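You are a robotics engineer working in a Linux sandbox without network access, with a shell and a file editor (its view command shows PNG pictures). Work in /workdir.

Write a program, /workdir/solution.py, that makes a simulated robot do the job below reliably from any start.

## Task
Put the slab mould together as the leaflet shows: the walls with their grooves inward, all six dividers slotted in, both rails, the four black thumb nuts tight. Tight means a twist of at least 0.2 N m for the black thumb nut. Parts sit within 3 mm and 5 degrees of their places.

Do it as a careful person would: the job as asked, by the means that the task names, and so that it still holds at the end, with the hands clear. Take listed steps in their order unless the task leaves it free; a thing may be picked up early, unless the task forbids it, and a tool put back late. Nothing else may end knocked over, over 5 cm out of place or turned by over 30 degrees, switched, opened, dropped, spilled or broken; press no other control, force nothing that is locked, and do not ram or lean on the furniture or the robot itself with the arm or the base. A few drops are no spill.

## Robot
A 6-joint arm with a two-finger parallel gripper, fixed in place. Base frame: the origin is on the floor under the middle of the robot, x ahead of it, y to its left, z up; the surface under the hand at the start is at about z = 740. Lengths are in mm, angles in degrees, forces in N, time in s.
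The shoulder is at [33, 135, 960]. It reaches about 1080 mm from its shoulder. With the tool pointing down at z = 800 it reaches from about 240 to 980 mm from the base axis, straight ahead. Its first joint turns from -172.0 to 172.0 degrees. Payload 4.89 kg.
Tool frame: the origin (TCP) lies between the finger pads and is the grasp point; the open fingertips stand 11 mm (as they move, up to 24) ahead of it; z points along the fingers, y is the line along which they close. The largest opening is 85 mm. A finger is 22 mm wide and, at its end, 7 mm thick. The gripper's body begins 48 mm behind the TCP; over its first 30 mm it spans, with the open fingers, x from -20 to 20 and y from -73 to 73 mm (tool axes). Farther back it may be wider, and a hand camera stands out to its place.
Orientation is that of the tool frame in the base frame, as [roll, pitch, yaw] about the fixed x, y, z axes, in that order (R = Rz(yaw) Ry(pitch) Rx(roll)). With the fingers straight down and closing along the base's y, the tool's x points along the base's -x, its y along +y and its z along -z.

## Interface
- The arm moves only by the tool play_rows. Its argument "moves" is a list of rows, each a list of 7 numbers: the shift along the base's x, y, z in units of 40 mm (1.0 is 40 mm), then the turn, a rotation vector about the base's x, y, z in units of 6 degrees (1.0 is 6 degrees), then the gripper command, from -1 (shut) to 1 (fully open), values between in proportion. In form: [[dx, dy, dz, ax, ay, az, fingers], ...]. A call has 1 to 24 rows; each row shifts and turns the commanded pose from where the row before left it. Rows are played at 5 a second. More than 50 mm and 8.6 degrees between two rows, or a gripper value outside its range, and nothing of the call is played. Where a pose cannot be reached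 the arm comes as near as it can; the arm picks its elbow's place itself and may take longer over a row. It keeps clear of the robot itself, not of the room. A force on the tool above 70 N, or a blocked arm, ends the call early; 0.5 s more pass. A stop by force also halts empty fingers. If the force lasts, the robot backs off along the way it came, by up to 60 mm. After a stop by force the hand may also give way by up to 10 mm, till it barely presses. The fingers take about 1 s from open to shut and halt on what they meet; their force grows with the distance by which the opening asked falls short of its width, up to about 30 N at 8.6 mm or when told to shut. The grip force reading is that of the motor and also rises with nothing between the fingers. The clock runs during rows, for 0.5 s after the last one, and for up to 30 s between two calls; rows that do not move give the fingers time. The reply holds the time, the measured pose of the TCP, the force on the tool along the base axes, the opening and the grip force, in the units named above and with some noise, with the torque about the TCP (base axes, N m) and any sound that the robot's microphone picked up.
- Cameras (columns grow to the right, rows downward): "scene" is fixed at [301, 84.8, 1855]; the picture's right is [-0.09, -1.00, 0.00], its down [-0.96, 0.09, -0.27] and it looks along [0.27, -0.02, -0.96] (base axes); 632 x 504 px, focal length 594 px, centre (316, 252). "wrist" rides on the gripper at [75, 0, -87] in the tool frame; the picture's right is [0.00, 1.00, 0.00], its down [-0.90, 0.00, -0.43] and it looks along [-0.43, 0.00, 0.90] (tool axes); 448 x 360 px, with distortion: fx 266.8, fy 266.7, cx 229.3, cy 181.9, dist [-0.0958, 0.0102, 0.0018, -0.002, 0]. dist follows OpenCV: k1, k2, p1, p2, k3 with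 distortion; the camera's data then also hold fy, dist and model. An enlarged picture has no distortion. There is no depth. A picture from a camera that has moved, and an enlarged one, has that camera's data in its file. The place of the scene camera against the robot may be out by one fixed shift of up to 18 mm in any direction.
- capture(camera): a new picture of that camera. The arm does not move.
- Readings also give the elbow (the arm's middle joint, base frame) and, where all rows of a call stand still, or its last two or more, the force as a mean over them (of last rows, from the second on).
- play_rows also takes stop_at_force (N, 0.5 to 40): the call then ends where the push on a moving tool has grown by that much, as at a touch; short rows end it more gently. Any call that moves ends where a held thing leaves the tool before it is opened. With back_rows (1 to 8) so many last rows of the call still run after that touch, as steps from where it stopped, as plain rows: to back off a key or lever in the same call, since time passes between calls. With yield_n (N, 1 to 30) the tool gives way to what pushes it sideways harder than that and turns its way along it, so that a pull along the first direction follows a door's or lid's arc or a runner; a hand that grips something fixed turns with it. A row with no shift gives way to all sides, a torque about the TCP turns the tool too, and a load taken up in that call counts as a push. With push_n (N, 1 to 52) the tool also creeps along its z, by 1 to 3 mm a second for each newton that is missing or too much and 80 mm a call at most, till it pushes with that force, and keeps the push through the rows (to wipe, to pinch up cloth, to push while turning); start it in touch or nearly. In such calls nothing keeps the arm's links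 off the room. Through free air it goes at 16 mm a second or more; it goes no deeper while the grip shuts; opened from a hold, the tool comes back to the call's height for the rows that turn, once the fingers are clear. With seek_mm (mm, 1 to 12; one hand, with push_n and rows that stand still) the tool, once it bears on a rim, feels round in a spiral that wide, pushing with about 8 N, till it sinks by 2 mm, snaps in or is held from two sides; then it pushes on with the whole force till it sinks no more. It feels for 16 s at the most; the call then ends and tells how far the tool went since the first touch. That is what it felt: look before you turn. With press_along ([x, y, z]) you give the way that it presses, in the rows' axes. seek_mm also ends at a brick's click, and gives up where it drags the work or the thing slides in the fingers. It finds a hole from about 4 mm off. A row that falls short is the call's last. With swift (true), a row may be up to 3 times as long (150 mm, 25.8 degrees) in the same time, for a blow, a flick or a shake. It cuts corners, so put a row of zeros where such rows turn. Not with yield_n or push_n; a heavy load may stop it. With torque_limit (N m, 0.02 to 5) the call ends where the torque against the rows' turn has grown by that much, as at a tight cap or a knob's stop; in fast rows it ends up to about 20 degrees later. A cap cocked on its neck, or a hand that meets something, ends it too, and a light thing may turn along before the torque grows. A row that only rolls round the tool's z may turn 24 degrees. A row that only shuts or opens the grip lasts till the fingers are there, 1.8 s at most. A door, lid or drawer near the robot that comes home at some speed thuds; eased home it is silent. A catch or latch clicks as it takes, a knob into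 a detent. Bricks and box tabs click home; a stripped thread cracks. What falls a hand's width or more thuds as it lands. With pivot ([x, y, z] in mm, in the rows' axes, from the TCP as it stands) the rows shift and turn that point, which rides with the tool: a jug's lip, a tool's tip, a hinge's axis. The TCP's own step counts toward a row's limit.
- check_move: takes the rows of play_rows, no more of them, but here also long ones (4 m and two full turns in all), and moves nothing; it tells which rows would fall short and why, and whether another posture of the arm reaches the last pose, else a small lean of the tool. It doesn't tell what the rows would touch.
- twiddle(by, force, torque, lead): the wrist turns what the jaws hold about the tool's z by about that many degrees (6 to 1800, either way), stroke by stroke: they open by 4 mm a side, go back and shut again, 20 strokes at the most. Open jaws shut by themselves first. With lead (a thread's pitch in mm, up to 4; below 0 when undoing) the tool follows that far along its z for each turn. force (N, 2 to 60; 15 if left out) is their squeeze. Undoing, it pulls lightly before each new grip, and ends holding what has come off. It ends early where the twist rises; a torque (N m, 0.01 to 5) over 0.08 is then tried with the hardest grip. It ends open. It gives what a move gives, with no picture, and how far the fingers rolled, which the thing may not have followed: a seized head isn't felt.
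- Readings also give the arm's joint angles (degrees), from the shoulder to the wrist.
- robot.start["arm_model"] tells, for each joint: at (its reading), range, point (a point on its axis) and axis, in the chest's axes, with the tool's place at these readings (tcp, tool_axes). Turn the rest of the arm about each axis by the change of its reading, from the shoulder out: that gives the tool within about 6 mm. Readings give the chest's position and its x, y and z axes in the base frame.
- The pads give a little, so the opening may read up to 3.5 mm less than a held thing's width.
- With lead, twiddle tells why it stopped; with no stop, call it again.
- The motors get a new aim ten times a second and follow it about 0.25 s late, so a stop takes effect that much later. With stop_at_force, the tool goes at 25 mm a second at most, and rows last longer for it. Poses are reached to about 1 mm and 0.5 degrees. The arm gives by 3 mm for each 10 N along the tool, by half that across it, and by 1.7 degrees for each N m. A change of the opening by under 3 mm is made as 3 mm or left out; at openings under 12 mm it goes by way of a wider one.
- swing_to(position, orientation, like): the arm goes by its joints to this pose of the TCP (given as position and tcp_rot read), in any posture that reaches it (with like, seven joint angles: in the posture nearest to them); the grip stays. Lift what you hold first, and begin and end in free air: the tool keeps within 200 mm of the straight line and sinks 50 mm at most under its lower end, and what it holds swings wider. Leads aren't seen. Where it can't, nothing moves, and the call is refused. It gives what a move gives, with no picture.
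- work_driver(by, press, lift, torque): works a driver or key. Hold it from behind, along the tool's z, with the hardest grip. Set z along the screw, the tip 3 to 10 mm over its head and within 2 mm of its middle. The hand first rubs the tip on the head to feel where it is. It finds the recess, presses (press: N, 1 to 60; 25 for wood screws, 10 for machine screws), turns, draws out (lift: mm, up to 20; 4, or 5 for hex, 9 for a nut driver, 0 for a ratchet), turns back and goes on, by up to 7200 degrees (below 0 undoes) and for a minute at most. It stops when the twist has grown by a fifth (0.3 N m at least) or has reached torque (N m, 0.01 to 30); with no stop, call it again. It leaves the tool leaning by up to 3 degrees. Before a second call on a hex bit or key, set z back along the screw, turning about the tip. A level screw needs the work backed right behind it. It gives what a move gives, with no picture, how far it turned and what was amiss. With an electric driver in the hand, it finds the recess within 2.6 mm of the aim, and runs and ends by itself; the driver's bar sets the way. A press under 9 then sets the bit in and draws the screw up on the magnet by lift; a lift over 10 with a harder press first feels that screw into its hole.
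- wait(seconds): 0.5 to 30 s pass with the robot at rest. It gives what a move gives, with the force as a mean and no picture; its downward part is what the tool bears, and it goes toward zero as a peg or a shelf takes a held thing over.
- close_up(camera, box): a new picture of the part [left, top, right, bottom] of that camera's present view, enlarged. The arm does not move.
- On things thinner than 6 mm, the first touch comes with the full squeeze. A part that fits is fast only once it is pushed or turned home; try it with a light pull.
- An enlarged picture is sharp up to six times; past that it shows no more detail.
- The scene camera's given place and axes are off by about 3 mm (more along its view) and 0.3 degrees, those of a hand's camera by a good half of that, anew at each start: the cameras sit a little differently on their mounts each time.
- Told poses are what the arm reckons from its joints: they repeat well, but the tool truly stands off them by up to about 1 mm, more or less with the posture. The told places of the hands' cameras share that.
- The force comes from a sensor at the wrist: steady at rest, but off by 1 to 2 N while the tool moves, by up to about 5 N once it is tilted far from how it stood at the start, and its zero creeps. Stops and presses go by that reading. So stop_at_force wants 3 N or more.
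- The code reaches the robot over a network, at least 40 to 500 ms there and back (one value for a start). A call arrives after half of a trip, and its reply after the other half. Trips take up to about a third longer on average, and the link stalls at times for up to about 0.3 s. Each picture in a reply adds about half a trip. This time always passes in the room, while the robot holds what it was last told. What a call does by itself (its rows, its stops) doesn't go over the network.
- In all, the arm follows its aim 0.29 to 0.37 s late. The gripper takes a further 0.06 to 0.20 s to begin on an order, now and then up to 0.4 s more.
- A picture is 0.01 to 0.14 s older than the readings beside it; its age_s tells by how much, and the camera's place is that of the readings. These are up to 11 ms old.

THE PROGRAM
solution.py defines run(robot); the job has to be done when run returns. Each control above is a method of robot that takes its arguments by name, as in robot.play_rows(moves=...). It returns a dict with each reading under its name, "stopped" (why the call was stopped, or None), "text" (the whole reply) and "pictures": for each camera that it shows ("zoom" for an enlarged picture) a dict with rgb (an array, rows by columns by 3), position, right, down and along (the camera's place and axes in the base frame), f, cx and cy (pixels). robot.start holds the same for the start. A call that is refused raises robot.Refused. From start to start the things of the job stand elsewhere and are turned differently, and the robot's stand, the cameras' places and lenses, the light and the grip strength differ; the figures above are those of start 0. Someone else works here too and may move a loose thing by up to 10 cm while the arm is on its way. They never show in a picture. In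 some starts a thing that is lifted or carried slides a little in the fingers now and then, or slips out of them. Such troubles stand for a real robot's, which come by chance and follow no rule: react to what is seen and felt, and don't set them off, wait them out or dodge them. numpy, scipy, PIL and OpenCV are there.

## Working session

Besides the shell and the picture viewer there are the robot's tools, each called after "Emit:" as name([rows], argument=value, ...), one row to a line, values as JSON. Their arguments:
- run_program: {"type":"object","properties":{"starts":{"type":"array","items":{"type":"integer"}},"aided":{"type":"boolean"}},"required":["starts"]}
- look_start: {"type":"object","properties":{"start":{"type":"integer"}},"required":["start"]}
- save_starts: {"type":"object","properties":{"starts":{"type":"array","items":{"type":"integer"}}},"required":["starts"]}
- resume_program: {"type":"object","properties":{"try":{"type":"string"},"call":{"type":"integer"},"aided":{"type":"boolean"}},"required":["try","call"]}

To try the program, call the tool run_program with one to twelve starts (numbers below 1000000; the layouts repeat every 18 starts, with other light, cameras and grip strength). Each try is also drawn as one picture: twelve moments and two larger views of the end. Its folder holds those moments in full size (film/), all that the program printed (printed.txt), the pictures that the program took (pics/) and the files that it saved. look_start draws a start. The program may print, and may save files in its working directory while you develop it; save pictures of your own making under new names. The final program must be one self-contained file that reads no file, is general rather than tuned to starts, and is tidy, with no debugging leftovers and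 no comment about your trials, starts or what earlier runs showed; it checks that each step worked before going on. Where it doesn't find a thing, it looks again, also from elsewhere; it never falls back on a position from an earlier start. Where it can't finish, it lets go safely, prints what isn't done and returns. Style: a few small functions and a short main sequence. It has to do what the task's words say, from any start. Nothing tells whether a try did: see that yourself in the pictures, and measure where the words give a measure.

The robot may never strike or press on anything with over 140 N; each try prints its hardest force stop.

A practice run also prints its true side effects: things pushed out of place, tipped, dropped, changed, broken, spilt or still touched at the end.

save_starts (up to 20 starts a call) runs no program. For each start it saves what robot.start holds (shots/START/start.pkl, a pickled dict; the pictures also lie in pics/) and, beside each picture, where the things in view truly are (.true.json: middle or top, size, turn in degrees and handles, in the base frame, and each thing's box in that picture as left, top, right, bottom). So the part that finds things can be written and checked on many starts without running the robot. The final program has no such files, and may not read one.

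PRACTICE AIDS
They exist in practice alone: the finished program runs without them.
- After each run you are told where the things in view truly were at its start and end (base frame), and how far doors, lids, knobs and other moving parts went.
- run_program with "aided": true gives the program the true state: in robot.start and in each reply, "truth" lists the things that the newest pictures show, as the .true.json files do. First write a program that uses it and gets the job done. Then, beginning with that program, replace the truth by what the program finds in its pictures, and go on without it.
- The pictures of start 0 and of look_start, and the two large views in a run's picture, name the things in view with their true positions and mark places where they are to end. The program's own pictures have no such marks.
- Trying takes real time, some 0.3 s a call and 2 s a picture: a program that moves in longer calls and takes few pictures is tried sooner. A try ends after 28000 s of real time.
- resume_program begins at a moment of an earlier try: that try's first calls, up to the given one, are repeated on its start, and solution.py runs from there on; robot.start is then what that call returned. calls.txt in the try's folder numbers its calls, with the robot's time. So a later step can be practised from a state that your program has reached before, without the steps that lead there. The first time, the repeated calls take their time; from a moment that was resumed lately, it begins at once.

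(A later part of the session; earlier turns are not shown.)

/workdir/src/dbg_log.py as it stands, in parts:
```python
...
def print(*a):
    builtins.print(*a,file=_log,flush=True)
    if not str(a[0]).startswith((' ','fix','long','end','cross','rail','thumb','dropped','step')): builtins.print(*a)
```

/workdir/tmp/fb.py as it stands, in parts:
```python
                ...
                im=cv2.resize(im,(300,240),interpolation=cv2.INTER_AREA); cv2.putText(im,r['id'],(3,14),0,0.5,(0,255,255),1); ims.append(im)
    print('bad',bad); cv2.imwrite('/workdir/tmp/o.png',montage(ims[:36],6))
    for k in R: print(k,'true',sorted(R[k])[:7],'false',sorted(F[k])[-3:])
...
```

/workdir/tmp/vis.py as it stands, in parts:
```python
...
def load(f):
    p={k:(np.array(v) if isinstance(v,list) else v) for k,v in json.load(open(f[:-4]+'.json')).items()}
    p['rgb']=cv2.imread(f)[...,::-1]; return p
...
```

Emit:
run_program(starts=[182,183,185,187,188,190,192,193,194,195,196,197])

```text
start 182: the program ran to its end; ended at 2177 s after 906 calls; force stops 0; side effects: none; picture: runs/033_start182/film.png
truly, at the start (base frame, mm): slab mould base middle [439.0, -231.0, 784.0], turned -98.0 degrees; long wall middle [537.0, 133.0, 762.0], turned 85.0 degrees; end wall middle [835.0, -536.0, 762.0], turned 53.0 degrees; long divider middle [706.0, -603.0, 769.0], turned -96.0 degrees; clamp rail middle [668.0, 74.0, 756.0], turned -78.0 degrees; long wall middle [601.0, 97.0, 762.0], turned 89.0 degrees; end wall middle [679.0, -386.0, 762.0], turned -25.0 degrees; long divider middle [740.0, -607.0, 769.0], turned -96.0 degrees; clamp rail middle [721.0, 85.0, 756.0], turned -78.0 degrees; cross divider middle [571.0, -587.0, 769.0], turned -96.0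 degrees; cross divider middle [605.0, -591.0, 769.0], turned -96.0 degrees; cross divider middle [639.0, -595.0, 769.0], turned -96.0 degrees; cross divider middle [672.0, -599.0, 769.0], turned -96.0 degrees; black thumb nut middle [944.0, 40.0, 748.0], turned 35.0 degrees; black thumb nut middle [652.0, -129.0, 748.0], turned 99.0 degrees; black thumb nut middle [752.0, -308.0, 748.0], turned -80.0 degrees
truly, at the end (base frame, mm): slab mould base middle [438.0, -229.0, 784.0], turned -98.0 degrees; long wall middle [529.0, -242.0, 782.0], turned -98.0 degrees; end wall middle [421.0, -345.0, 782.0], turned 172.0 degrees; long divider middle [412.0, -227.0, 782.0], turned -98.0 degrees; clamp rail middle [455.0, -114.0, 809.0], turned -8.0 degrees; long wall middle [347.0, -216.0, 782.0], turned 82.0 degrees; end wall middle [456.0, -115.0, 782.0], turned -8.0 degrees; long divider middle [466.0, -235.0, 782.0], turned -98.0 degrees; clamp rail middle [422.0, -344.0, 809.0], turned -8.0 degrees; cross divider middle [442.0, -209.0, 782.0], turned -8.0 degrees; cross divider middle [436.0, -253.0, 782.0], turned -8.0 degrees; cross divider middle [449.0, -165.0, 782.0], turned -8.0 degrees; cross divider middle [429.0, -297.0, 782.0], turned -8.0 degrees; black thumb nut middle [547.0, -128.0, 822.0], turned -113.0 degrees; black thumb nut middle [514.0, -358.0, 822.0], turned 59.0 degrees; black thumb nut middle [329.0, -331.0, 822.0], turned -146.0 degrees
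thumb nut: the thumb nut needs a better grip
thumb nut: stopped in row 8: the held thing left the tool
The mould is together and its nuts are tight.

start 183: the program ran to its end; ended at 1997 s after 914 calls; force stops 0; side effects: none; picture: runs/033_start183/film.png
truly, at the start (base frame, mm): slab mould base middle [480.0, -217.0, 784.0], turned 144.0 degrees; long wall middle [702.0, -23.0, 762.0], turned -170.0 degrees; end wall middle [668.0, -431.0, 762.0], turned -144.0 degrees; long divider middle [394.0, -534.0, 769.0], turned -134.0 degrees; clamp rail middle [933.0, -83.0, 756.0], turned -138.0 degrees; long wall middle [882.0, -40.0, 762.0], turned 44.0 degrees; end wall middle [606.0, -757.0, 762.0], turned 114.0 degrees; long divider middle [418.0, -557.0, 769.0], turned -134.0 degrees; clamp rail middle [969.0, -123.0, 756.0], turned -138.0 degrees; cross divider middle [296.0, -440.0, 769.0], turned -134.0 degrees; cross divider middle [320.0, -463.0, 769.0], turned -134.0 degrees; cross divider middle [345.0, -487.0, 769.0], turned -134.0 degrees; cross divider middle [369.0, -510.0, 769.0], turned -134.0 degrees; black thumb nut middle [876.0, -271.0, 748.0], turned -180.0 degrees; black thumb nut middle [810.0, -233.0, 748.0], turned -137.0 degrees; black thumb nut middle [954.0, -229.0, 748.0], turned 88.0 degrees
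truly, at the end (base frame, mm): slab mould base middle [479.0, -216.0, 784.0], turned 144.0 degrees; long wall middle [533.0, -143.0, 782.0], turned -36.0 degrees; end wall middle [573.0, -285.0, 782.0], turned -126.0 degrees; long divider middle [495.0, -195.0, 782.0], turned -36.0 degrees; clamp rail middle [572.0, -285.0, 809.0], turned 54.0 degrees; long wall middle [425.0, -290.0, 782.0], turned 144.0 degrees; long divider middle [463.0, -239.0, 782.0], turned -36.0 degrees; clamp rail middle [386.0, -148.0, 809.0], turned 54.0 degrees; cross divider middle [496.0, -230.0, 782.0], turned -126.0 degrees; cross divider middle [461.0, -204.0, 782.0], turned -126.0 degrees; cross divider middle [532.0, -256.0, 782.0], turned -126.0 degrees; cross divider middle [426.0, -178.0, 782.0], turned -127.0 degrees; black thumb nut middle [628.0, -209.0, 822.0], turned 159.0 degrees; black thumb nut middle [331.0, -223.0, 822.0], turned 15.0 degrees; black thumb nut middle [441.0, -72.0, 822.0], turned -79.0 degrees; black thumb nut middle [518.0, -360.0, 822.0], turned -170.0 degrees
cross divider: stopped in row 4: the held thing left the tool
cross divider: stopped in row 3: the held thing left the tool
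thumb nut: the thumb nut needs a better grip
thumb nut: the thumb nut needs a better grip
The mould is together and its nuts are tight.

start 185: the program ran to its end; ended at 1952 s after 824 calls; force stops 0; side effects: none; picture: runs/033_start185/film.png
truly, at the start (base frame, mm): slab mould base middle [649.0, -155.0, 784.0], turned -174.0 degrees; long wall middle [403.0, 28.0, 762.0], turned -109.0 degrees; end wall middle [769.0, -421.0, 762.0], turned -92.0 degrees; long divider middle [649.0, -460.0, 769.0], turned -105.0 degrees; clamp rail middle [683.0, 141.0, 756.0], turned -85.0 degrees; long wall middle [606.0, 171.0, 762.0], turned 89.0 degrees; end wall middle [892.0, -501.0, 762.0], turned -14.0 degrees; long divider middle [682.0, -469.0, 769.0], turned -105.0 degrees; clamp rail middle [737.0, 146.0, 756.0], turned -85.0 degrees; cross divider middle [518.0, -425.0, 769.0], turned -105.0 degrees; cross divider middle [550.0, -433.0, 769.0], turned -105.0 degrees; cross divider middle [583.0, -442.0, 769.0], turned -105.0 degrees; cross divider middle [616.0, -451.0, 769.0], turned -105.0 degrees; black thumb nut middle [752.0, 373.0, 748.0], turned -121.0 degrees; black thumb nut middle [835.0, 131.0, 748.0], turned -172.0 degrees; black thumb nut middle [505.0, 21.0, 748.0], turned 146.0 degrees
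truly, at the end (base frame, mm): slab mould base middle [648.0, -154.0, 784.0], turned -174.0 degrees; long wall middle [639.0, -64.0, 782.0], turned 6.0 degrees; end wall middle [764.0, -144.0, 782.0], turned -84.0 degrees; long divider middle [645.0, -128.0, 782.0], turned 5.0 degrees; clamp rail middle [763.0, -143.0, 809.0], turned -85.0 degrees; long wall middle [657.0, -245.0, 782.0], turned -174.0 degrees; end wall middle [533.0, -166.0, 782.0], turned 95.0 degrees; long divider middle [650.0, -182.0, 782.0], turned 5.0 degrees; clamp rail middle [533.0, -166.0, 809.0], turned -84.0 degrees; cross divider middle [581.0, -162.0, 782.0], turned -84.0 degrees; cross divider middle [626.0, -158.0, 782.0], turned -84.0 degrees; cross divider middle [669.0, -153.0, 782.0], turned -84.0 degrees; cross divider middle [713.0, -148.0, 782.0], turned -84.0 degrees; black thumb nut middle [773.0, -236.0, 822.0], turned 5.0 degrees; black thumb nut middle [523.0, -73.0, 822.0], turned 131.0 degrees; black thumb nut middle [542.0, -259.0, 822.0], turned 87.0 degrees
long wall: the fingers met something
thumb nut: the thumb nut needs a better grip
The mould is together and its nuts are tight.

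start 187: the program ran to its end; ended at 1796 s after 783 calls; force stops 0; side effects: none; picture: runs/033_start187/film.png
truly, at the start (base frame, mm): slab mould base middle [561.0, -196.0, 784.0], turned 3.0 degrees; long wall middle [639.0, 129.0, 762.0], turned -81.0 degrees; end wall middle [803.0, -496.0, 762.0], turned -59.0 degrees; long divider middle [642.0, -449.0, 769.0], turned -63.0 degrees; clamp rail middle [751.0, 143.0, 756.0], turned -75.0 degrees; long wall middle [448.0, 99.0, 762.0], turned 88.0 degrees; end wall middle [813.0, -249.0, 762.0], turned -108.0 degrees; long divider middle [672.0, -433.0, 769.0], turned -63.0 degrees; clamp rail middle [803.0, 157.0, 756.0], turned -75.0 degrees; cross divider middle [521.0, -511.0, 769.0], turned -63.0 degrees; cross divider middle [551.0, -495.0, 769.0], turned -63.0 degrees; cross divider middle [581.0, -480.0, 769.0], turned -63.0 degrees; cross divider middle [611.0, -464.0, 769.0], turned -63.0 degrees; black thumb nut middle [813.0, -128.0, 748.0], turned 178.0 degrees; black thumb nut middle [888.0, -20.0, 748.0], turned 11.0 degrees; black thumb nut middle [885.0, -219.0, 748.0], turned -140.0 degrees
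truly, at the end (base frame, mm): slab mould base middle [559.0, -195.0, 784.0], turned 3.0 degrees; long wall middle [563.0, -286.0, 782.0], turned -177.0 degrees; end wall middle [442.0, -201.0, 782.0], turned 93.0 degrees; long divider middle [560.0, -223.0, 782.0], turned 3.0 degrees; clamp rail middle [675.0, -188.0, 809.0], turned -87.0 degrees; long wall middle [554.0, -104.0, 782.0], turned 3.0 degrees; end wall middle [675.0, -189.0, 782.0], turned -87.0 degrees; long divider middle [557.0, -169.0, 782.0], turned 3.0 degrees; clamp rail middle [443.0, -200.0, 809.0], turned -87.0 degrees; cross divider middle [492.0, -200.0, 782.0], turned -87.0 degrees; cross divider middle [625.0, -192.0, 782.0], turned -87.0 degrees; cross divider middle [536.0, -196.0, 782.0], turned -87.0 degrees; cross divider middle [580.0, -194.0, 782.0], turned -87.0 degrees; black thumb nut middle [448.0, -294.0, 822.0], turned 106.0 degrees; black thumb nut middle [680.0, -282.0, 822.0], turned -55.0 degrees; black thumb nut middle [671.0, -95.0, 822.0], turned 173.0 degrees
The mould is together and its nuts are tight.

start 188: the program ran to its end; ended at 1913 s after 868 calls; force stops 0; side effects: none; picture: runs/033_start188/film.png
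truly, at the start (base frame, mm): slab mould base middle [418.0, -188.0, 784.0], turned -6.0 degrees; long wall middle [356.0, 265.0, 762.0], turned 142.0 degrees; end wall middle [342.0, -476.0, 762.0], turned 136.0 degrees; long divider middle [639.0, -441.0, 769.0], turned -94.0 degrees; clamp rail middle [645.0, 121.0, 756.0], turned -89.0 degrees; long wall middle [507.0, 111.0, 762.0], turned 94.0 degrees; end wall middle [882.0, -374.0, 762.0], turned -3.0 degrees; long divider middle [673.0, -443.0, 769.0], turned -94.0 degrees; clamp rail middle [699.0, 122.0, 756.0], turned -89.0 degrees; cross divider middle [504.0, -432.0, 769.0], turned -94.0 degrees; cross divider middle [538.0, -434.0, 769.0], turned -94.0 degrees; cross divider middle [572.0, -436.0, 769.0], turned -94.0 degrees; cross divider middle [605.0, -438.0, 769.0], turned -94.0 degrees; black thumb nut middle [692.0, 426.0, 748.0], turned -128.0 degrees; black thumb nut middle [871.0, 209.0, 748.0], turned 171.0 degrees; black thumb nut middle [758.0, 169.0, 748.0], turned -71.0 degrees
truly, at the end (base frame, mm): slab mould base middle [417.0, -186.0, 784.0], turned -6.0 degrees; long wall middle [427.0, -96.0, 782.0], turned -6.0 degrees; end wall middle [301.0, -173.0, 782.0], turned 84.0 degrees; long divider middle [415.0, -213.0, 782.0], turned -6.0 degrees; clamp rail middle [302.0, -174.0, 809.0], turned -96.0 degrees; long wall middle [407.0, -276.0, 782.0], turned 174.0 degrees; end wall middle [532.0, -199.0, 782.0], turned -96.0 degrees; long divider middle [421.0, -159.0, 782.0], turned -6.0 degrees; clamp rail middle [532.0, -198.0, 809.0], turned -96.0 degrees; cross divider middle [396.0, -184.0, 782.0], turned -96.0 degrees; cross divider middle [440.0, -189.0, 782.0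], turned -96.0 degrees; cross divider middle [352.0, -179.0, 782.0], turned -96.0 degrees; cross divider middle [483.0, -194.0, 782.0], turned -96.0 degrees; black thumb nut middle [311.0, -81.0, 822.0], turned 61.0 degrees; black thumb nut middle [522.0, -291.0, 822.0], turned 91.0 degrees; black thumb nut middle [292.0, -267.0, 822.0], turned -179.0 degrees
The mould is together and its nuts are tight.

start 190: the program ran to its end; ended at 1826 s after 784 calls; force stops 0; side effects: none; picture: runs/033_start190/film.png
truly, at the start (base frame, mm): slab mould base middle [620.0, -68.0, 784.0], turned -81.0 degrees; long wall middle [549.0, 307.0, 762.0], turned -95.0 degrees; end wall middle [704.0, -343.0, 762.0], turned -71.0 degrees; long divider middle [536.0, -367.0, 769.0], turned -96.0 degrees; clamp rail middle [627.0, 267.0, 756.0], turned -96.0 degrees; long wall middle [379.0, 107.0, 762.0], turned 89.0 degrees; end wall middle [860.0, -341.0, 762.0], turned -159.0 degrees; long divider middle [570.0, -370.0, 769.0], turned -96.0 degrees; clamp rail middle [680.0, 261.0, 756.0], turned -96.0 degrees; cross divider middle [401.0, -353.0, 769.0], turned -96.0 degrees; cross divider middle [434.0, -356.0, 769.0], turned -96.0 degrees; cross divider middle [468.0, -360.0, 769.0], turned -96.0 degrees; cross divider middle [502.0, -363.0, 769.0], turned -96.0 degrees; black thumb nut middle [632.0, 407.0, 748.0], turned 114.0 degrees; black thumb nut middle [833.0, 261.0, 748.0], turned -78.0 degrees; black thumb nut middle [648.0, 463.0, 748.0], turned -95.0 degrees
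truly, at the end (base frame, mm): slab mould base middle [619.0, -68.0, 784.0], turned -81.0 degrees; long wall middle [710.0, -54.0, 782.0], turned -82.0 degrees; end wall middle [603.0, 47.0, 782.0], turned 9.0 degrees; long divider middle [647.0, -65.0, 782.0], turned -81.0 degrees; clamp rail middle [637.0, -183.0, 809.0], turned -171.0 degrees; long wall middle [529.0, -82.0, 782.0], turned 99.0 degrees; end wall middle [637.0, -183.0, 782.0], turned -171.0 degrees; long divider middle [594.0, -73.0, 782.0], turned -81.0 degrees; clamp rail middle [602.0, 46.0, 809.0], turned -172.0 degrees; cross divider middle [630.0, -135.0, 782.0], turned 9.0 degrees; cross divider middle [611.0, -3.0, 782.0], turned 9.0 degrees; cross divider middle [624.0, -91.0, 782.0], turned 9.0 degrees; cross divider middle [617.0, -47.0, 782.0], turned 9.0 degrees; black thumb nut middle [510.0, 33.0, 822.0], turned 28.0 degrees; black thumb nut middle [694.0, 61.0, 822.0], turned -180.0 degrees; black thumb nut middle [544.0, -197.0, 822.0], turned 0.0 degrees
The mould is together and its nuts are tight.

start 192: the program ran to its end; ended at 2069 s after 805 calls; force stops 0; side effects: none; picture: runs/033_start192/film.png
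truly, at the start (base frame, mm): slab mould base middle [620.0, -81.0, 784.0], turned -6.0 degrees; long wall middle [470.0, 286.0, 762.0], turned -107.0 degrees; end wall middle [772.0, -374.0, 762.0], turned -70.0 degrees; long divider middle [653.0, -350.0, 769.0], turned -73.0 degrees; clamp rail middle [716.0, 250.0, 756.0], turned -90.0 degrees; long wall middle [600.0, 213.0, 762.0], turned -86.0 degrees; end wall middle [886.0, -381.0, 762.0], turned 71.0 degrees; long divider middle [685.0, -340.0, 769.0], turned -73.0 degrees; clamp rail middle [770.0, 250.0, 756.0], turned -90.0 degrees; cross divider middle [522.0, -389.0, 769.0], turned -73.0 degrees; cross divider middle [555.0, -379.0, 769.0], turned -73.0 degrees; cross divider middle [588.0, -369.0, 769.0], turned -73.0 degrees; cross divider middle [620.0, -360.0, 769.0], turned -73.0 degrees; black thumb nut middle [724.0, 85.0, 748.0], turned 26.0 degrees; black thumb nut middle [793.0, 425.0, 748.0], turned 72.0 degrees; black thumb nut middle [673.0, 411.0, 748.0], turned -6.0 degrees
truly, at the end (base frame, mm): slab mould base middle [619.0, -81.0, 784.0], turned -6.0 degrees; long wall middle [628.0, 9.0, 782.0], turned -5.0 degrees; end wall middle [504.0, -70.0, 782.0], turned 85.0 degrees; long divider middle [621.0, -55.0, 782.0], turned -5.0 degrees; clamp rail middle [504.0, -70.0, 809.0], turned 84.0 degrees; long wall middle [610.0, -172.0, 782.0], turned 175.0 degrees; end wall middle [735.0, -92.0, 782.0], turned -95.0 degrees; long divider middle [616.0, -109.0, 782.0], turned -5.0 degrees; clamp rail middle [734.0, -92.0, 809.0], turned 84.0 degrees; cross divider middle [684.0, -88.0, 782.0], turned -95.0 degrees; cross divider middle [553.0, -76.0, 782.0], turned -95.0 degrees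; cross divider middle [641.0, -84.0, 782.0], turned -95.0 degrees; cross divider middle [596.0, -80.0, 782.0], turned -95.0 degrees; black thumb nut middle [743.0, 1.0, 822.0], turned -74.0 degrees; black thumb nut middle [513.0, 23.0, 822.0], turned -9.0 degrees; black thumb nut middle [725.0, -185.0, 822.0], turned -109.0 degrees
The mould is together and its nuts are tight.

start 193: the program ran to its end; ended at 2314 s after 823 calls; force stops 0; side effects: none; picture: runs/033_start193/film.png
truly, at the start (base frame, mm): slab mould base middle [590.0, -15.0, 784.0], turned -173.0 degrees; long wall middle [496.0, 290.0, 762.0], turned -72.0 degrees; end wall middle [754.0, -258.0, 762.0], turned -78.0 degrees; long divider middle [652.0, -333.0, 769.0], turned -101.0 degrees; clamp rail middle [666.0, 322.0, 756.0], turned -97.0 degrees; long wall middle [585.0, 347.0, 762.0], turned 92.0 degrees; end wall middle [872.0, -351.0, 762.0], turned -44.0 degrees; long divider middle [685.0, -339.0, 769.0], turned -101.0 degrees; clamp rail middle [720.0, 316.0, 756.0], turned -97.0 degrees; cross divider middle [519.0, -306.0, 769.0], turned -101.0 degrees; cross divider middle [552.0, -313.0, 769.0], turned -101.0 degrees; cross divider middle [585.0, -319.0, 769.0], turned -101.0 degrees; cross divider middle [619.0, -326.0, 769.0], turned -101.0 degrees; black thumb nut middle [754.0, 158.0, 748.0], turned 34.0 degrees; black thumb nut middle [836.0, 207.0, 748.0], turned -36.0 degrees; black thumb nut middle [869.0, 271.0, 748.0], turned -135.0 degrees
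truly, at the end (base frame, mm): slab mould base middle [589.0, -13.0, 784.0], turned -174.0 degrees; long wall middle [579.0, 77.0, 782.0], turned 6.0 degrees; end wall middle [704.0, 0.0, 782.0], turned -84.0 degrees; long divider middle [586.0, 13.0, 782.0], turned 6.0 degrees; clamp rail middle [704.0, 0.0, 809.0], turned 96.0 degrees; long wall middle [598.0, -104.0, 782.0], turned -174.0 degrees; end wall middle [473.0, -26.0, 782.0], turned 96.0 degrees; long divider middle [592.0, -40.0, 782.0], turned 6.0 degrees; clamp rail middle [473.0, -27.0, 809.0], turned 96.0 degrees; cross divider middle [611.0, -12.0, 782.0], turned -84.0 degrees; cross divider middle [567.0, -16.0, 782.0], turned -84.0 degrees; cross divider middle [655.0, -6.0, 782.0], turned -84.0 degrees; cross divider middle [523.0, -21.0, 782.0], turned -84.0 degrees; black thumb nut middle [693.0, 93.0, 822.0], turned 15.0 degrees; black thumb nut middle [463.0, 67.0, 822.0], turned 62.0 degrees; black thumb nut middle [714.0, -93.0, 822.0], turned 173.0 degrees
thumb nut: the fingers missed the thumb nut
thumb nut: the thumb nut needs a better grip
The mould is together and its nuts are tight.

start 194: the program ran to its end; ended at 2204 s after 983 calls; force stops 0; side effects: none; picture: runs/033_start194/film.png
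truly, at the start (base frame, mm): slab mould base middle [597.0, -174.0, 784.0], turned -88.0 degrees; long wall middle [405.0, 119.0, 762.0], turned 130.0 degrees; end wall middle [775.0, -213.0, 762.0], turned 95.0 degrees; long divider middle [642.0, -480.0, 769.0], turned -56.0 degrees; clamp rail middle [636.0, 105.0, 756.0], turned -83.0 degrees; long wall middle [557.0, 183.0, 762.0], turned 92.0 degrees; end wall middle [857.0, -489.0, 762.0], turned 25.0 degrees; long divider middle [671.0, -462.0, 769.0], turned -56.0 degrees; clamp rail middle [690.0, 112.0, 756.0], turned -83.0 degrees; cross divider middle [529.0, -556.0, 769.0], turned -56.0 degrees; cross divider middle [557.0, -537.0, 769.0], turned -56.0 degrees; cross divider middle [586.0, -518.0, 769.0], turned -56.0 degrees; cross divider middle [614.0, -499.0, 769.0], turned -56.0 degrees; black thumb nut middle [772.0, -79.0, 748.0], turned 121.0 degrees; black thumb nut middle [789.0, 49.0, 748.0], turned -94.0 degrees; black thumb nut middle [552.0, 6.0, 748.0], turned -5.0 degrees
truly, at the end (base frame, mm): slab mould base middle [595.0, -173.0, 784.0], turned -88.0 degrees; long wall middle [505.0, -176.0, 782.0], turned 92.0 degrees; end wall middle [600.0, -290.0, 782.0], turned -178.0 degrees; long divider middle [623.0, -173.0, 782.0], turned -88.0 degrees; clamp rail middle [592.0, -58.0, 809.0], turned 2.0 degrees; long wall middle [687.0, -170.0, 782.0], turned -88.0 degrees; end wall middle [592.0, -57.0, 782.0], turned 2.0 degrees; long divider middle [569.0, -175.0, 782.0], turned -88.0 degrees; clamp rail middle [599.0, -289.0, 809.0], turned 2.0 degrees; cross divider middle [599.0, -240.0, 782.0], turned 2.0 degrees; cross divider middle [595.0, -108.0, 782.0], turned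 2.0 degrees; cross divider middle [598.0, -196.0, 782.0], turned 2.0 degrees; cross divider middle [596.0, -152.0, 782.0], turned 2.0 degrees; black thumb nut middle [498.0, -61.0, 822.0], turned 52.0 degrees; black thumb nut middle [506.0, -292.0, 822.0], turned -165.0 degrees; black thumb nut middle [693.0, -286.0, 822.0], turned -11.0 degrees
long wall: stopped in row 1: the held thing left the tool
end wall: stopped in row 10: the held thing left the tool
end wall: the fingers met something
end wall: the fingers met something
The mould is together and its nuts are tight.

start 195: the program ran to its end; ended at 1802 s after 798 calls; force stops 0; side effects: none; picture: runs/033_start195/film.png
truly, at the start (base frame, mm): slab mould base middle [514.0, -182.0, 784.0], turned -179.0 degrees; long wall middle [520.0, 100.0, 762.0], turned 123.0 degrees; end wall middle [818.0, -430.0, 762.0], turned 94.0 degrees; long divider middle [605.0, -545.0, 769.0], turned -102.0 degrees; clamp rail middle [717.0, 117.0, 756.0], turned -89.0 degrees; long wall middle [658.0, 115.0, 762.0], turned 88.0 degrees; end wall middle [754.0, -143.0, 762.0], turned -63.0 degrees; long divider middle [638.0, -552.0, 769.0], turned -102.0 degrees; clamp rail middle [771.0, 118.0, 756.0], turned -89.0 degrees; cross divider middle [472.0, -516.0, 769.0], turned -102.0 degrees; cross divider middle [505.0, -523.0, 769.0], turned -102.0 degrees; cross divider middle [538.0, -531.0, 769.0], turned -102.0 degrees; cross divider middle [572.0, -538.0, 769.0], turned -102.0 degrees; black thumb nut middle [964.0, 134.0, 748.0], turned -163.0 degrees; black thumb nut middle [854.0, 65.0, 748.0], turned 173.0 degrees; black thumb nut middle [910.0, 51.0, 748.0], turned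 -141.0 degrees
truly, at the end (base frame, mm): slab mould base middle [513.0, -180.0, 784.0], turned -179.0 degrees; long wall middle [513.0, -89.0, 782.0], turned 1.0 degrees; end wall middle [398.0, -182.0, 782.0], turned 91.0 degrees; long divider middle [513.0, -154.0, 782.0], turned 1.0 degrees; clamp rail middle [629.0, -178.0, 809.0], turned -89.0 degrees; long wall middle [514.0, -271.0, 782.0], turned -179.0 degrees; end wall middle [629.0, -179.0, 782.0], turned -90.0 degrees; long divider middle [514.0, -208.0, 782.0], turned 1.0 degrees; clamp rail middle [397.0, -182.0, 809.0], turned -89.0 degrees; cross divider middle [536.0, -181.0, 782.0], turned -89.0 degrees; cross divider middle [492.0, -182.0, 782.0], turned -89.0 degrees; cross divider middle [579.0, -180.0, 782.0], turned -89.0 degrees; cross divider middle [447.0, -182.0, 782.0], turned -89.0 degrees; black thumb nut middle [630.0, -272.0, 822.0], turned -49.0 degrees; black thumb nut middle [398.0, -275.0, 822.0], turned 106.0 degrees; black thumb nut middle [628.0, -85.0, 822.0], turned 96.0 degrees
thumb nut: the thumb nut needs a better grip
The mould is together and its nuts are tight.

start 196: the program ran to its end; ended at 1758 s after 828 calls; force stops 0; side effects: none; picture: runs/033_start196/film.png
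truly, at the start (base frame, mm): slab mould base middle [616.0, -276.0, 784.0], turned -166.0 degrees; long wall middle [512.0, -34.0, 762.0], turned -172.0 degrees; end wall middle [831.0, -487.0, 762.0], turned 86.0 degrees; long divider middle [734.0, -551.0, 769.0], turned -91.0 degrees; clamp rail middle [701.0, 69.0, 756.0], turned -91.0 degrees; long wall middle [964.0, 125.0, 762.0], turned 95.0 degrees; end wall middle [892.0, -552.0, 762.0], turned -90.0 degrees; long divider middle [768.0, -552.0, 769.0], turned -91.0 degrees; clamp rail middle [755.0, 69.0, 756.0], turned -91.0 degrees; cross divider middle [598.0, -549.0, 769.0], turned -91.0 degrees; cross divider middle [632.0, -550.0, 769.0], turned -91.0 degrees; cross divider middle [666.0, -550.0, 769.0], turned -91.0 degrees; cross divider middle [700.0, -551.0, 769.0], turned -91.0 degrees; black thumb nut middle [610.0, 186.0, 748.0], turned -94.0 degrees; black thumb nut middle [754.0, -87.0, 748.0], turned 129.0 degrees; black thumb nut middle [823.0, -146.0, 748.0], turned 2.0 degrees
truly, at the end (base frame, mm): slab mould base middle [614.0, -275.0, 784.0], turned -166.0 degrees; long wall middle [592.0, -186.0, 782.0], turned 14.0 degrees; end wall middle [728.0, -247.0, 782.0], turned -76.0 degrees; long divider middle [610.0, -249.0, 782.0], turned 14.0 degrees; clamp rail middle [727.0, -247.0, 809.0], turned -76.0 degrees; long wall middle [637.0, -363.0, 782.0], turned -166.0 degrees; end wall middle [503.0, -304.0, 782.0], turned 104.0 degrees; long divider middle [623.0, -301.0, 782.0], turned 14.0 degrees; clamp rail middle [502.0, -304.0, 809.0], turned -76.0 degrees; cross divider middle [638.0, -270.0, 782.0], turned -76.0 degrees; cross divider middle [595.0, -281.0, 782.0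], turned -76.0 degrees; cross divider middle [681.0, -259.0, 782.0], turned -76.0 degrees; cross divider middle [553.0, -292.0, 782.0], turned -76.0 degrees; black thumb nut middle [750.0, -337.0, 822.0], turned -154.0 degrees; black thumb nut middle [525.0, -395.0, 822.0], turned 37.0 degrees; black thumb nut middle [703.0, -156.0, 822.0], turned -54.0 degrees
end wall: the end wall needs a better grip
thumb nut: the fingers missed the thumb nut
The mould is together and its nuts are tight.

start 197: the program ran to its end; ended at 1792 s after 822 calls; force stops 0; side effects: none; picture: runs/033_start197/film.png
truly, at the start (base frame, mm): slab mould base middle [600.0, -397.0, 784.0], turned -147.0 degrees; long wall middle [519.0, -171.0, 762.0], turned 56.0 degrees; end wall middle [455.0, -661.0, 762.0], turned -136.0 degrees; long divider middle [366.0, -601.0, 769.0], turned -139.0 degrees; clamp rail middle [842.0, -170.0, 756.0], turned -136.0 degrees; long wall middle [1070.0, -255.0, 762.0], turned 128.0 degrees; end wall middle [505.0, -723.0, 762.0], turned -126.0 degrees; long divider middle [389.0, -627.0, 769.0], turned -139.0 degrees; clamp rail middle [879.0, -209.0, 756.0], turned -136.0 degrees; cross divider middle [277.0, -498.0, 769.0], turned -139.0 degrees; cross divider middle [300.0, -524.0, 769.0], turned -139.0 degrees; cross divider middle [322.0, -549.0, 769.0], turned -139.0 degrees; cross divider middle [344.0, -575.0, 769.0], turned -139.0 degrees; black thumb nut middle [764.0, -117.0, 748.0], turned 163.0 degrees; black thumb nut middle [797.0, -75.0, 748.0], turned 0.0 degrees; black thumb nut middle [669.0, -123.0, 748.0], turned -38.0 degrees
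truly, at the end (base frame, mm): slab mould base middle [600.0, -396.0, 784.0], turned -147.0 degrees; long wall middle [550.0, -320.0, 782.0], turned 33.0 degrees; end wall middle [697.0, -333.0, 782.0], turned -57.0 degrees; long divider middle [586.0, -374.0, 782.0], turned 33.0 degrees; clamp rail middle [697.0, -333.0, 809.0], turned 123.0 degrees; long wall middle [649.0, -473.0, 782.0], turned -147.0 degrees; end wall middle [503.0, -461.0, 782.0], turned 123.0 degrees; long divider middle [616.0, -419.0, 782.0], turned 33.0 degrees; clamp rail middle [502.0, -459.0, 809.0], turned 123.0 degrees; cross divider middle [546.0, -433.0, 782.0], turned -57.0 degrees; cross divider middle [657.0, -360.0, 782.0], turned -57.0 degrees; cross divider middle [582.0, -409.0, 782.0], turned -57.0 degrees; cross divider middle [619.0, -385.0, 782.0], turned -57.0 degrees; black thumb nut middle [451.0, -381.0, 822.0], turned 84.0 degrees; black thumb nut middle [748.0, -411.0, 822.0], turned -52.0 degrees; black thumb nut middle [646.0, -254.0, 822.0], turned -87.0 degrees
long wall: the long wall needs a better grip
The mould is together and its nuts are tight.
```

```bash
cd /workdir; cp solution.py bak/solution_033.py; cmp solution.py runs/033_start182/solution.py && echo same; ls runs/033_start183 | grep -v "^fit" ; ls runs/033_start183/film; grep -c "" runs/033_start18*/calls.txt; grep -h twiddle runs/033_start183/calls.txt | wc -l
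```

```text
same
calls.txt
film
film.png
pics
printed.txt
solution.py
00_0s.png
01_49s.png
02_108s.png
03_189s.png
04_298s.png
05_412s.png
06_637s.png
07_828s.png
08_1023s.png
09_1323s.png
10_1595s.png
11_1997s.png
runs/033_start182/calls.txt:906
runs/033_start183/calls.txt:914
runs/033_start185/calls.txt:824
runs/033_start187/calls.txt:783
runs/033_start188/calls.txt:868
12
```

View /workdir/runs/033_start183/film.png

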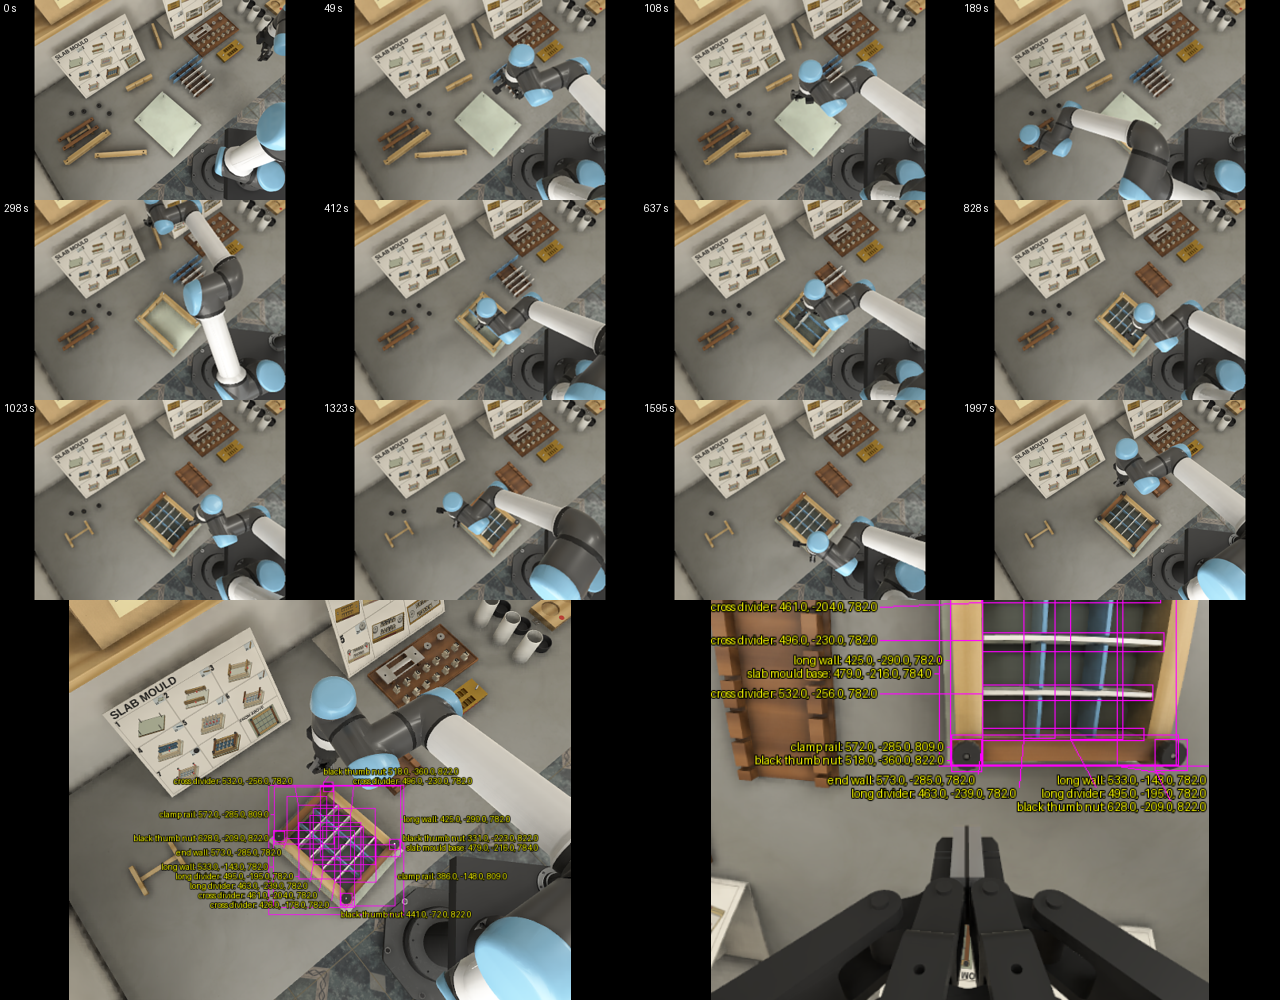

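```bash
cd /workdir; cat > tmp/chk.py <<'E'
import numpy as np,sys
S={'L':[(0,-91,0),(0,91,180)],'E':[(-116,0,-90),(116,0,90)],'D':[(0,-27,0),(0,27,0)],'C':[(x,0,90) for x in(-22,22,-66,66)],'R':[(-116,0,90),(116,0,90)],'N':[(a*116,b*93.5,0) for a in(1,-1) for b in(1,-1)]}
for line in open(sys.argv[1]):
    w=line.split(';'); name,*b=w[0].split(); bx,by,bt=map(float,b); P=[(k.split()[0],*map(float,k.split()[1:])) for k in w[1:]]
    best=None
    for dt in np.arange(-.5,.51,.1):  # turn is told in whole degrees
        a=np.radians(bt+dt); R=np.array([[np.cos(a),np.sin(a)],[-np.sin(a),np.cos(a)]]); out=[]
        for k,x,y,*t in P:
            p=R@(x-bx,y-by); s=min(S[k],key=lambda s:np.hypot(*(p-s[:2]))); e=0 if k=='N' else (t[0]-bt-s[2]+90)%180-90
            way=round(((t[0]-bt-s[2])%360)/180)%2 if k in 'LE' else None
            out.append((np.hypot(*(p-s[:2])),abs(e),k,way,s))
        c=sum(o[0]**2 for o in out)
        if best is None or c<best[0]: best=c,out
    o=best[1]; print(name,'parts',len({(k[2],k[4]) for k in o}),'max mm %.1f (%s)'%(max(o)[0],max(o)[2]),'max deg',max(k[1] for k in o),'wall facing',[k[2]+str(k[3]) for k in o if k[3] is not None])
E
cat > tmp/e033.txt <<'E'
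182 438 -229 -98;L 529 -242 -98;E 421 -345 172;D 412 -227 -98;R 455 -114 -8;L 347 -216 82;E 456 -115 -8;D 466 -235 -98;R 422 -344 -8;C 442 -209 -8;C 436 -253 -8;C 449 -165 -8;C 429 -297 -8;N 547 -128;N 514 -358;N 329 -331
183 479 -216 144;L 533 -143 -36;E 573 -285 -126;D 495 -195 -36;R 572 -285 54;L 425 -290 144;D 463 -239 -36;R 386 -148 54;C 496 -230 -126;C 461 -204 -126;C 532 -256 -126;C 426 -178 -127;N 628 -209;N 331 -223;N 441 -72;N 518 -360
185 648 -154 -174;L 639 -64 6;E 764 -144 -84;D 645 -128 5;R 763 -143 -85;L 657 -245 -174;E 533 -166 95;D 650 -182 5;R 533 -166 -84;C 581 -162 -84;C 626 -158 -84;C 669 -153 -84;C 713 -148 -84;N 773 -236;N 523 -73;N 542 -259
187 559 -195 3;L 563 -286 -177;E 442 -201 93;D 560 -223 3;R 675 -188 -87;L 554 -104 3;E 675 -189 -87;D 557 -169 3;R 443 -200 -87;C 492 -200 -87;C 625 -192 -87;C 536 -196 -87;C 580 -194 -87;N 448 -294;N 680 -282;N 671 -95
188 417 -186 -6;L 427 -96 -6;E 301 -173 84;D 415 -213 -6;R 302 -174 -96;L 407 -276 174;E 532 -199 -96;D 421 -159 -6;R 532 -198 -96;C 396 -184 -96;C 440 -189 -96;C 352 -179 -96;C 483 -194 -96;N 311 -81;N 522 -291;N 292 -267
190 619 -68 -81;L 710 -54 -82;E 603 47 9;D 647 -65 -81;R 637 -183 -171;L 529 -82 99;E 637 -183 -171;D 594 -73 -81;R 602 46 -172;C 630 -135 9;C 611 -3 9;C 624 -91 9;C 617 -47 9;N 510 33;N 694 61;N 544 -197
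192 619 -81 -6;L 628 9 -5;E 504 -70 85;D 621 -55 -5;R 504 -70 84;L 610 -172 175;E 735 -92 -95;D 616 -109 -5;R 734 -92 84;C 684 -88 -95;C 553 -76 -95;C 641 -84 -95;C 596 -80 -95;N 743 1;N 513 23;N 725 -185
193 589 -13 -174;L 579 77 6;E 704 0 -84;D 586 13 6;R 704 0 96;L 598 -104 -174;E 473 -26 96;D 592 -40 6;R 473 -27 96;C 611 -12 -84;C 567 -16 -84;C 655 -6 -84;C 523 -21 -84;N 693 93;N 463 67;N 714 -93
194 595 -173 -88;L 505 -176 92;E 600 -290 -178;D 623 -173 -88;R 592 -58 2;L 687 -170 -88;E 592 -57 2;D 569 -175 -88;R 599 -289 2;C 599 -240 2;C 595 -108 2;C 598 -196 2;C 596 -152 2;N 498 -61;N 506 -292;N 693 -286
195 513 -180 -179;L 513 -89 1;E 398 -182 91;D 513 -154 1;R 629 -178 -89;L 514 -271 -179;E 629 -179 -90;D 514 -208 1;R 397 -182 -89;C 536 -181 -89;C 492 -182 -89;C 579 -180 -89;C 447 -182 -89;N 630 -272;N 398 -275;N 628 -85
196 614 -275 -166;L 592 -186 14;E 728 -247 -76;D 610 -249 14;R 727 -247 -76;L 637 -363 -166;E 503 -304 104;D 623 -301 14;R 502 -304 -76;C 638 -270 -76;C 595 -281 -76;C 681 -259 -76;C 553 -292 -76;N 750 -337;N 525 -395;N 703 -156
197 600 -396 -147;L 550 -320 33;E 697 -333 -57;D 586 -374 33;R 697 -333 123;L 649 -473 -147;E 503 -461 123;D 616 -419 33;R 502 -459 123;C 546 -433 -57;C 657 -360 -57;C 582 -409 -57;C 619 -385 -57;N 451 -381;N 748 -411;N 646 -254
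E
python3 tmp/chk.py tmp/e033.txt
python3 - <<'E'
import cv2,glob,numpy as np
ims=[]
for d in sorted(glob.glob('/workdir/runs/033_start*')):
    im=cv2.imread(sorted(glob.glob(d+'/film/*.png'))[-1]); h,w=im.shape[:2]
    im=cv2.resize(im,(480,int(480*h/w)),interpolation=cv2.INTER_AREA); cv2.putText(im,d[-3:],(4,18),0,0.7,(0,255,255),2); ims.append(im)
cv2.imwrite('/workdir/tmp/o.png',np.vstack([np.hstack(ims[i:i+4]) for i in (0,4,8)])); print(h,w)
E
```

```text
182 parts 15 max mm 2.7 (C) max deg 0.0 wall facing ['L1', 'E1', 'L1', 'E1']
183 parts 15 max mm 1.3 (C) max deg 1.0 wall facing ['L1', 'E1', 'L1']
185 parts 15 max mm 2.0 (C) max deg 1.0 wall facing ['L1', 'E1', 'L1', 'E1']
187 parts 15 max mm 1.9 (C) max deg 0.0 wall facing ['L1', 'E1', 'L1', 'E1']
188 parts 15 max mm 1.3 (C) max deg 0.0 wall facing ['L1', 'E1', 'L1', 'E1']
190 parts 15 max mm 2.1 (C) max deg 1.0 wall facing ['L1', 'E1', 'L1', 'E1']
192 parts 15 max mm 1.6 (C) max deg 1.0 wall facing ['L1', 'E1', 'L1', 'E1']
193 parts 15 max mm 1.5 (C) max deg 0.0 wall facing ['L1', 'E1', 'L1', 'E1']
194 parts 15 max mm 2.5 (C) max deg 0.0 wall facing ['L1', 'E1', 'L1', 'E1']
195 parts 15 max mm 2.0 (C) max deg 1.0 wall facing ['L1', 'E1', 'L1', 'E1']
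196 parts 15 max mm 3.1 (C) max deg 0.0 wall facing ['L1', 'E1', 'L1', 'E1']
197 parts 15 max mm 1.7 (C) max deg 0.0 wall facing ['L1', 'E1', 'L1', 'E1']
400 640
```

View /workdir/tmp/o.png

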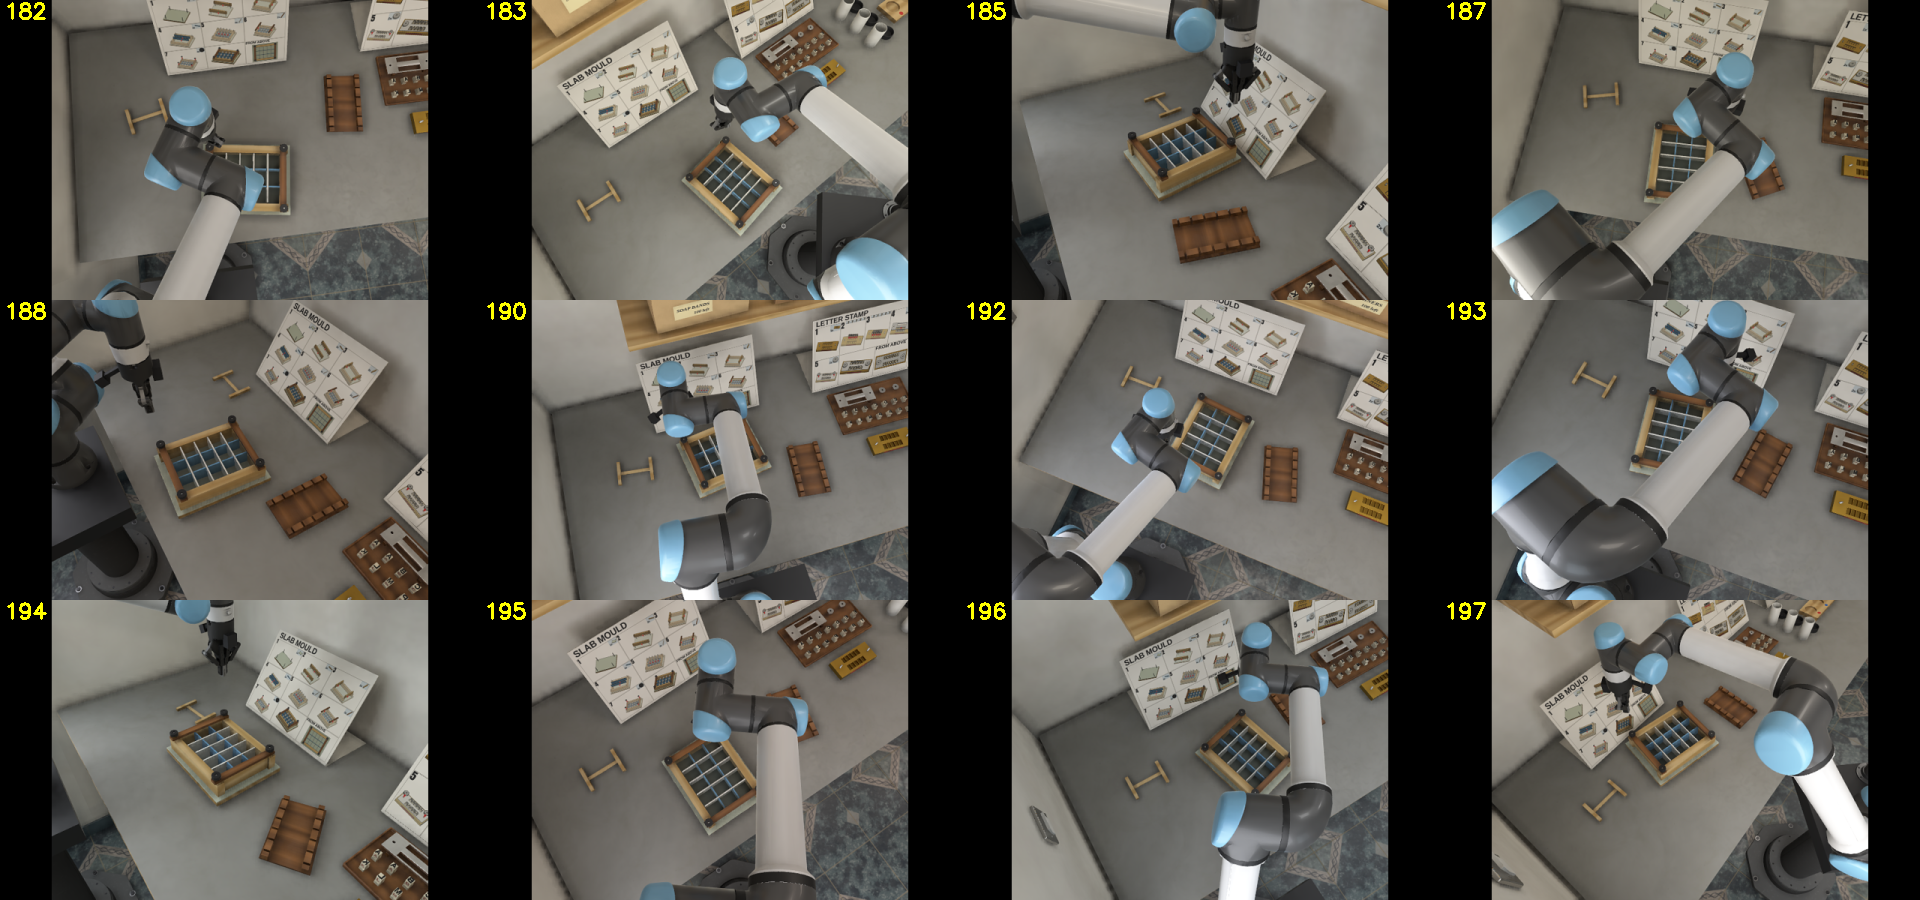

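```bash
cd /workdir; cat src/dbg_log.py; ls shots | head -3; python3 - <<'E'
import json,glob
f=sorted(glob.glob('/workdir/shots/*/pics/*scene.true.json'))[0]
d=json.load(open(f)); d=d if isinstance(d,list) else d.get('things',d)
for t in d[:4]: print(t)
E
sed -e 's/^    o=best\[1\]; print.*/    a=np.radians(bt); R=np.array([[np.cos(a),np.sin(a)],[-np.sin(a),np.cos(a)]]); print(name,int(bt),{K:np.round(np.mean([R@(x-bx,y-by)-min(S[k],key=lambda s:np.hypot(*(R@(x-bx,y-by)-s[:2])))[:2] for k,x,y,*t in P if k==K],0),1).tolist() for K in "NLEDC"})/' tmp/chk.py > tmp/chk2.py; python3 tmp/chk2.py tmp/e033.txt
```

```text
import os,time
np.set_printoptions(suppress=True,linewidth=200)
_fit=fit; _n=[0]
def fit(pieces,T,views,blockers,sigma):
    T2,share=_fit(pieces,T,views,blockers,sigma)
    if views and views[0].f>300 and (SAVE_ALL or share<0.7):
        _n[0]+=1
        cv2.imwrite('fit%03d_%s_%02d.jpg'%(_n[0],pieces[-1][0].name.replace(' ','')+str(len(pieces)),int(share*99)),montage([overlay(pieces,T2,v,blockers) for v in views],3))
    return T2,share
SAVE_ALL=False
import sys,builtins
_log=open('log.txt','w')
def print(*a):
    builtins.print(*a,file=_log,flush=True)
    if not str(a[0]).startswith((' ','fix','long','end','cross','rail','thumb','dropped','step')): builtins.print(*a)
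0
1
10
{'name': 'slab mould base', 'centre': [625.0, 45.0, 784.0], 'size': [290.0, 230.0, 88.0], 'yaw': 91.0, 'tilt': 0, 'foot_top_z': [740.0, 828.0], 'box': [245, 180, 406, 311]}
{'name': 'long wall', 'centre': [472.0, 322.0, 762.0], 'size': [264.0, 24.0, 45.0], 'yaw': -90.0, 'tilt': 0, 'foot_top_z': [740.0, 785.0], 'box': [107, 323, 254, 350]}
{'name': 'end wall', 'centre': [741.0, -273.0, 762.0], 'size': [166.0, 16.0, 45.0], 'yaw': -69.0, 'tilt': 0, 'foot_top_z': [740.0, 785.0], 'box': [437, 150, 518, 199]}
{'name': 'long divider', 'centre': [614.0, -294.0, 769.0], 'size': [224.0, 4.0, 44.0], 'yaw': -103.0, 'tilt': 0, 'foot_top_z': [747.0, 791.0], 'box': [439, 222, 562, 245]}
182 -98 {'N': [0.7, -0.0], 'L': [0.0, 0.0], 'E': [0.9, 0.6], 'D': [1.8, 1.3], 'C': [1.8, 1.3]}
183 144 {'N': [-0.4, -0.3], 'L': [-0.3, 0.4], 'E': [-0.6, 0.6], 'D': [-0.6, 0.8], 'C': [-0.4, 1.0]}
185 -174 {'N': [0.2, 0.3], 'L': [0.1, 0.5], 'E': [-0.4, 1.0], 'D': [0.6, 0.9], 'C': [0.9, 1.2]}
187 3 {'N': [0.4, 0.4], 'L': [-0.5, 0.0], 'E': [-0.5, 0.0], 'D': [-0.6, -1.0], 'C': [-0.8, -0.5]}
188 -6 {'N': [-0.3, -0.1], 'L': [0.0, 0.0], 'E': [-0.5, -0.1], 'D': [1.0, 0.1], 'C': [0.8, -0.4]}
190 -81 {'N': [-0.3, 0.5], 'L': [0.1, 0.5], 'E': [0.2, 1.0], 'D': [1.2, 1.3], 'C': [1.2, 1.3]}
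192 -6 {'N': [-0.4, 0.3], 'L': [0.1, -0.5], 'E': [0.5, 0.1], 'D': [-0.4, -1.0], 'C': [-0.4, -1.0]}
193 -174 {'N': [0.8, -0.4], 'L': [0.5, 0.4], 'E': [0.5, -0.1], 'D': [0.1, 0.5], 'C': [0.1, 0.7]}
194 -88 {'N': [0.3, 0.5], 'L': [0.0, 1.0], 'E': [0.5, 1.0], 'D': [1.0, 1.0], 'C': [1.1, 2.0]}
195 -179 {'N': [0.2, 0.2], 'L': [-0.5, 0.0], 'E': [-0.5, 0.5], 'D': [-0.5, 1.0], 'C': [-0.5, 1.3]}
196 -166 {'N': [-0.2, 0.2], 'L': [-0.6, -0.4], 'E': [-1.3, 0.8], 'D': [-2.4, 0.6], 'C': [-2.5, 1.2]}
197 -147 {'N': [0.3, -0.4], 'L': [0.7, 0.1], 'E': [0.5, 0.8], 'D': [-0.6, 1.0], 'C': [-0.4, 1.2]}
```

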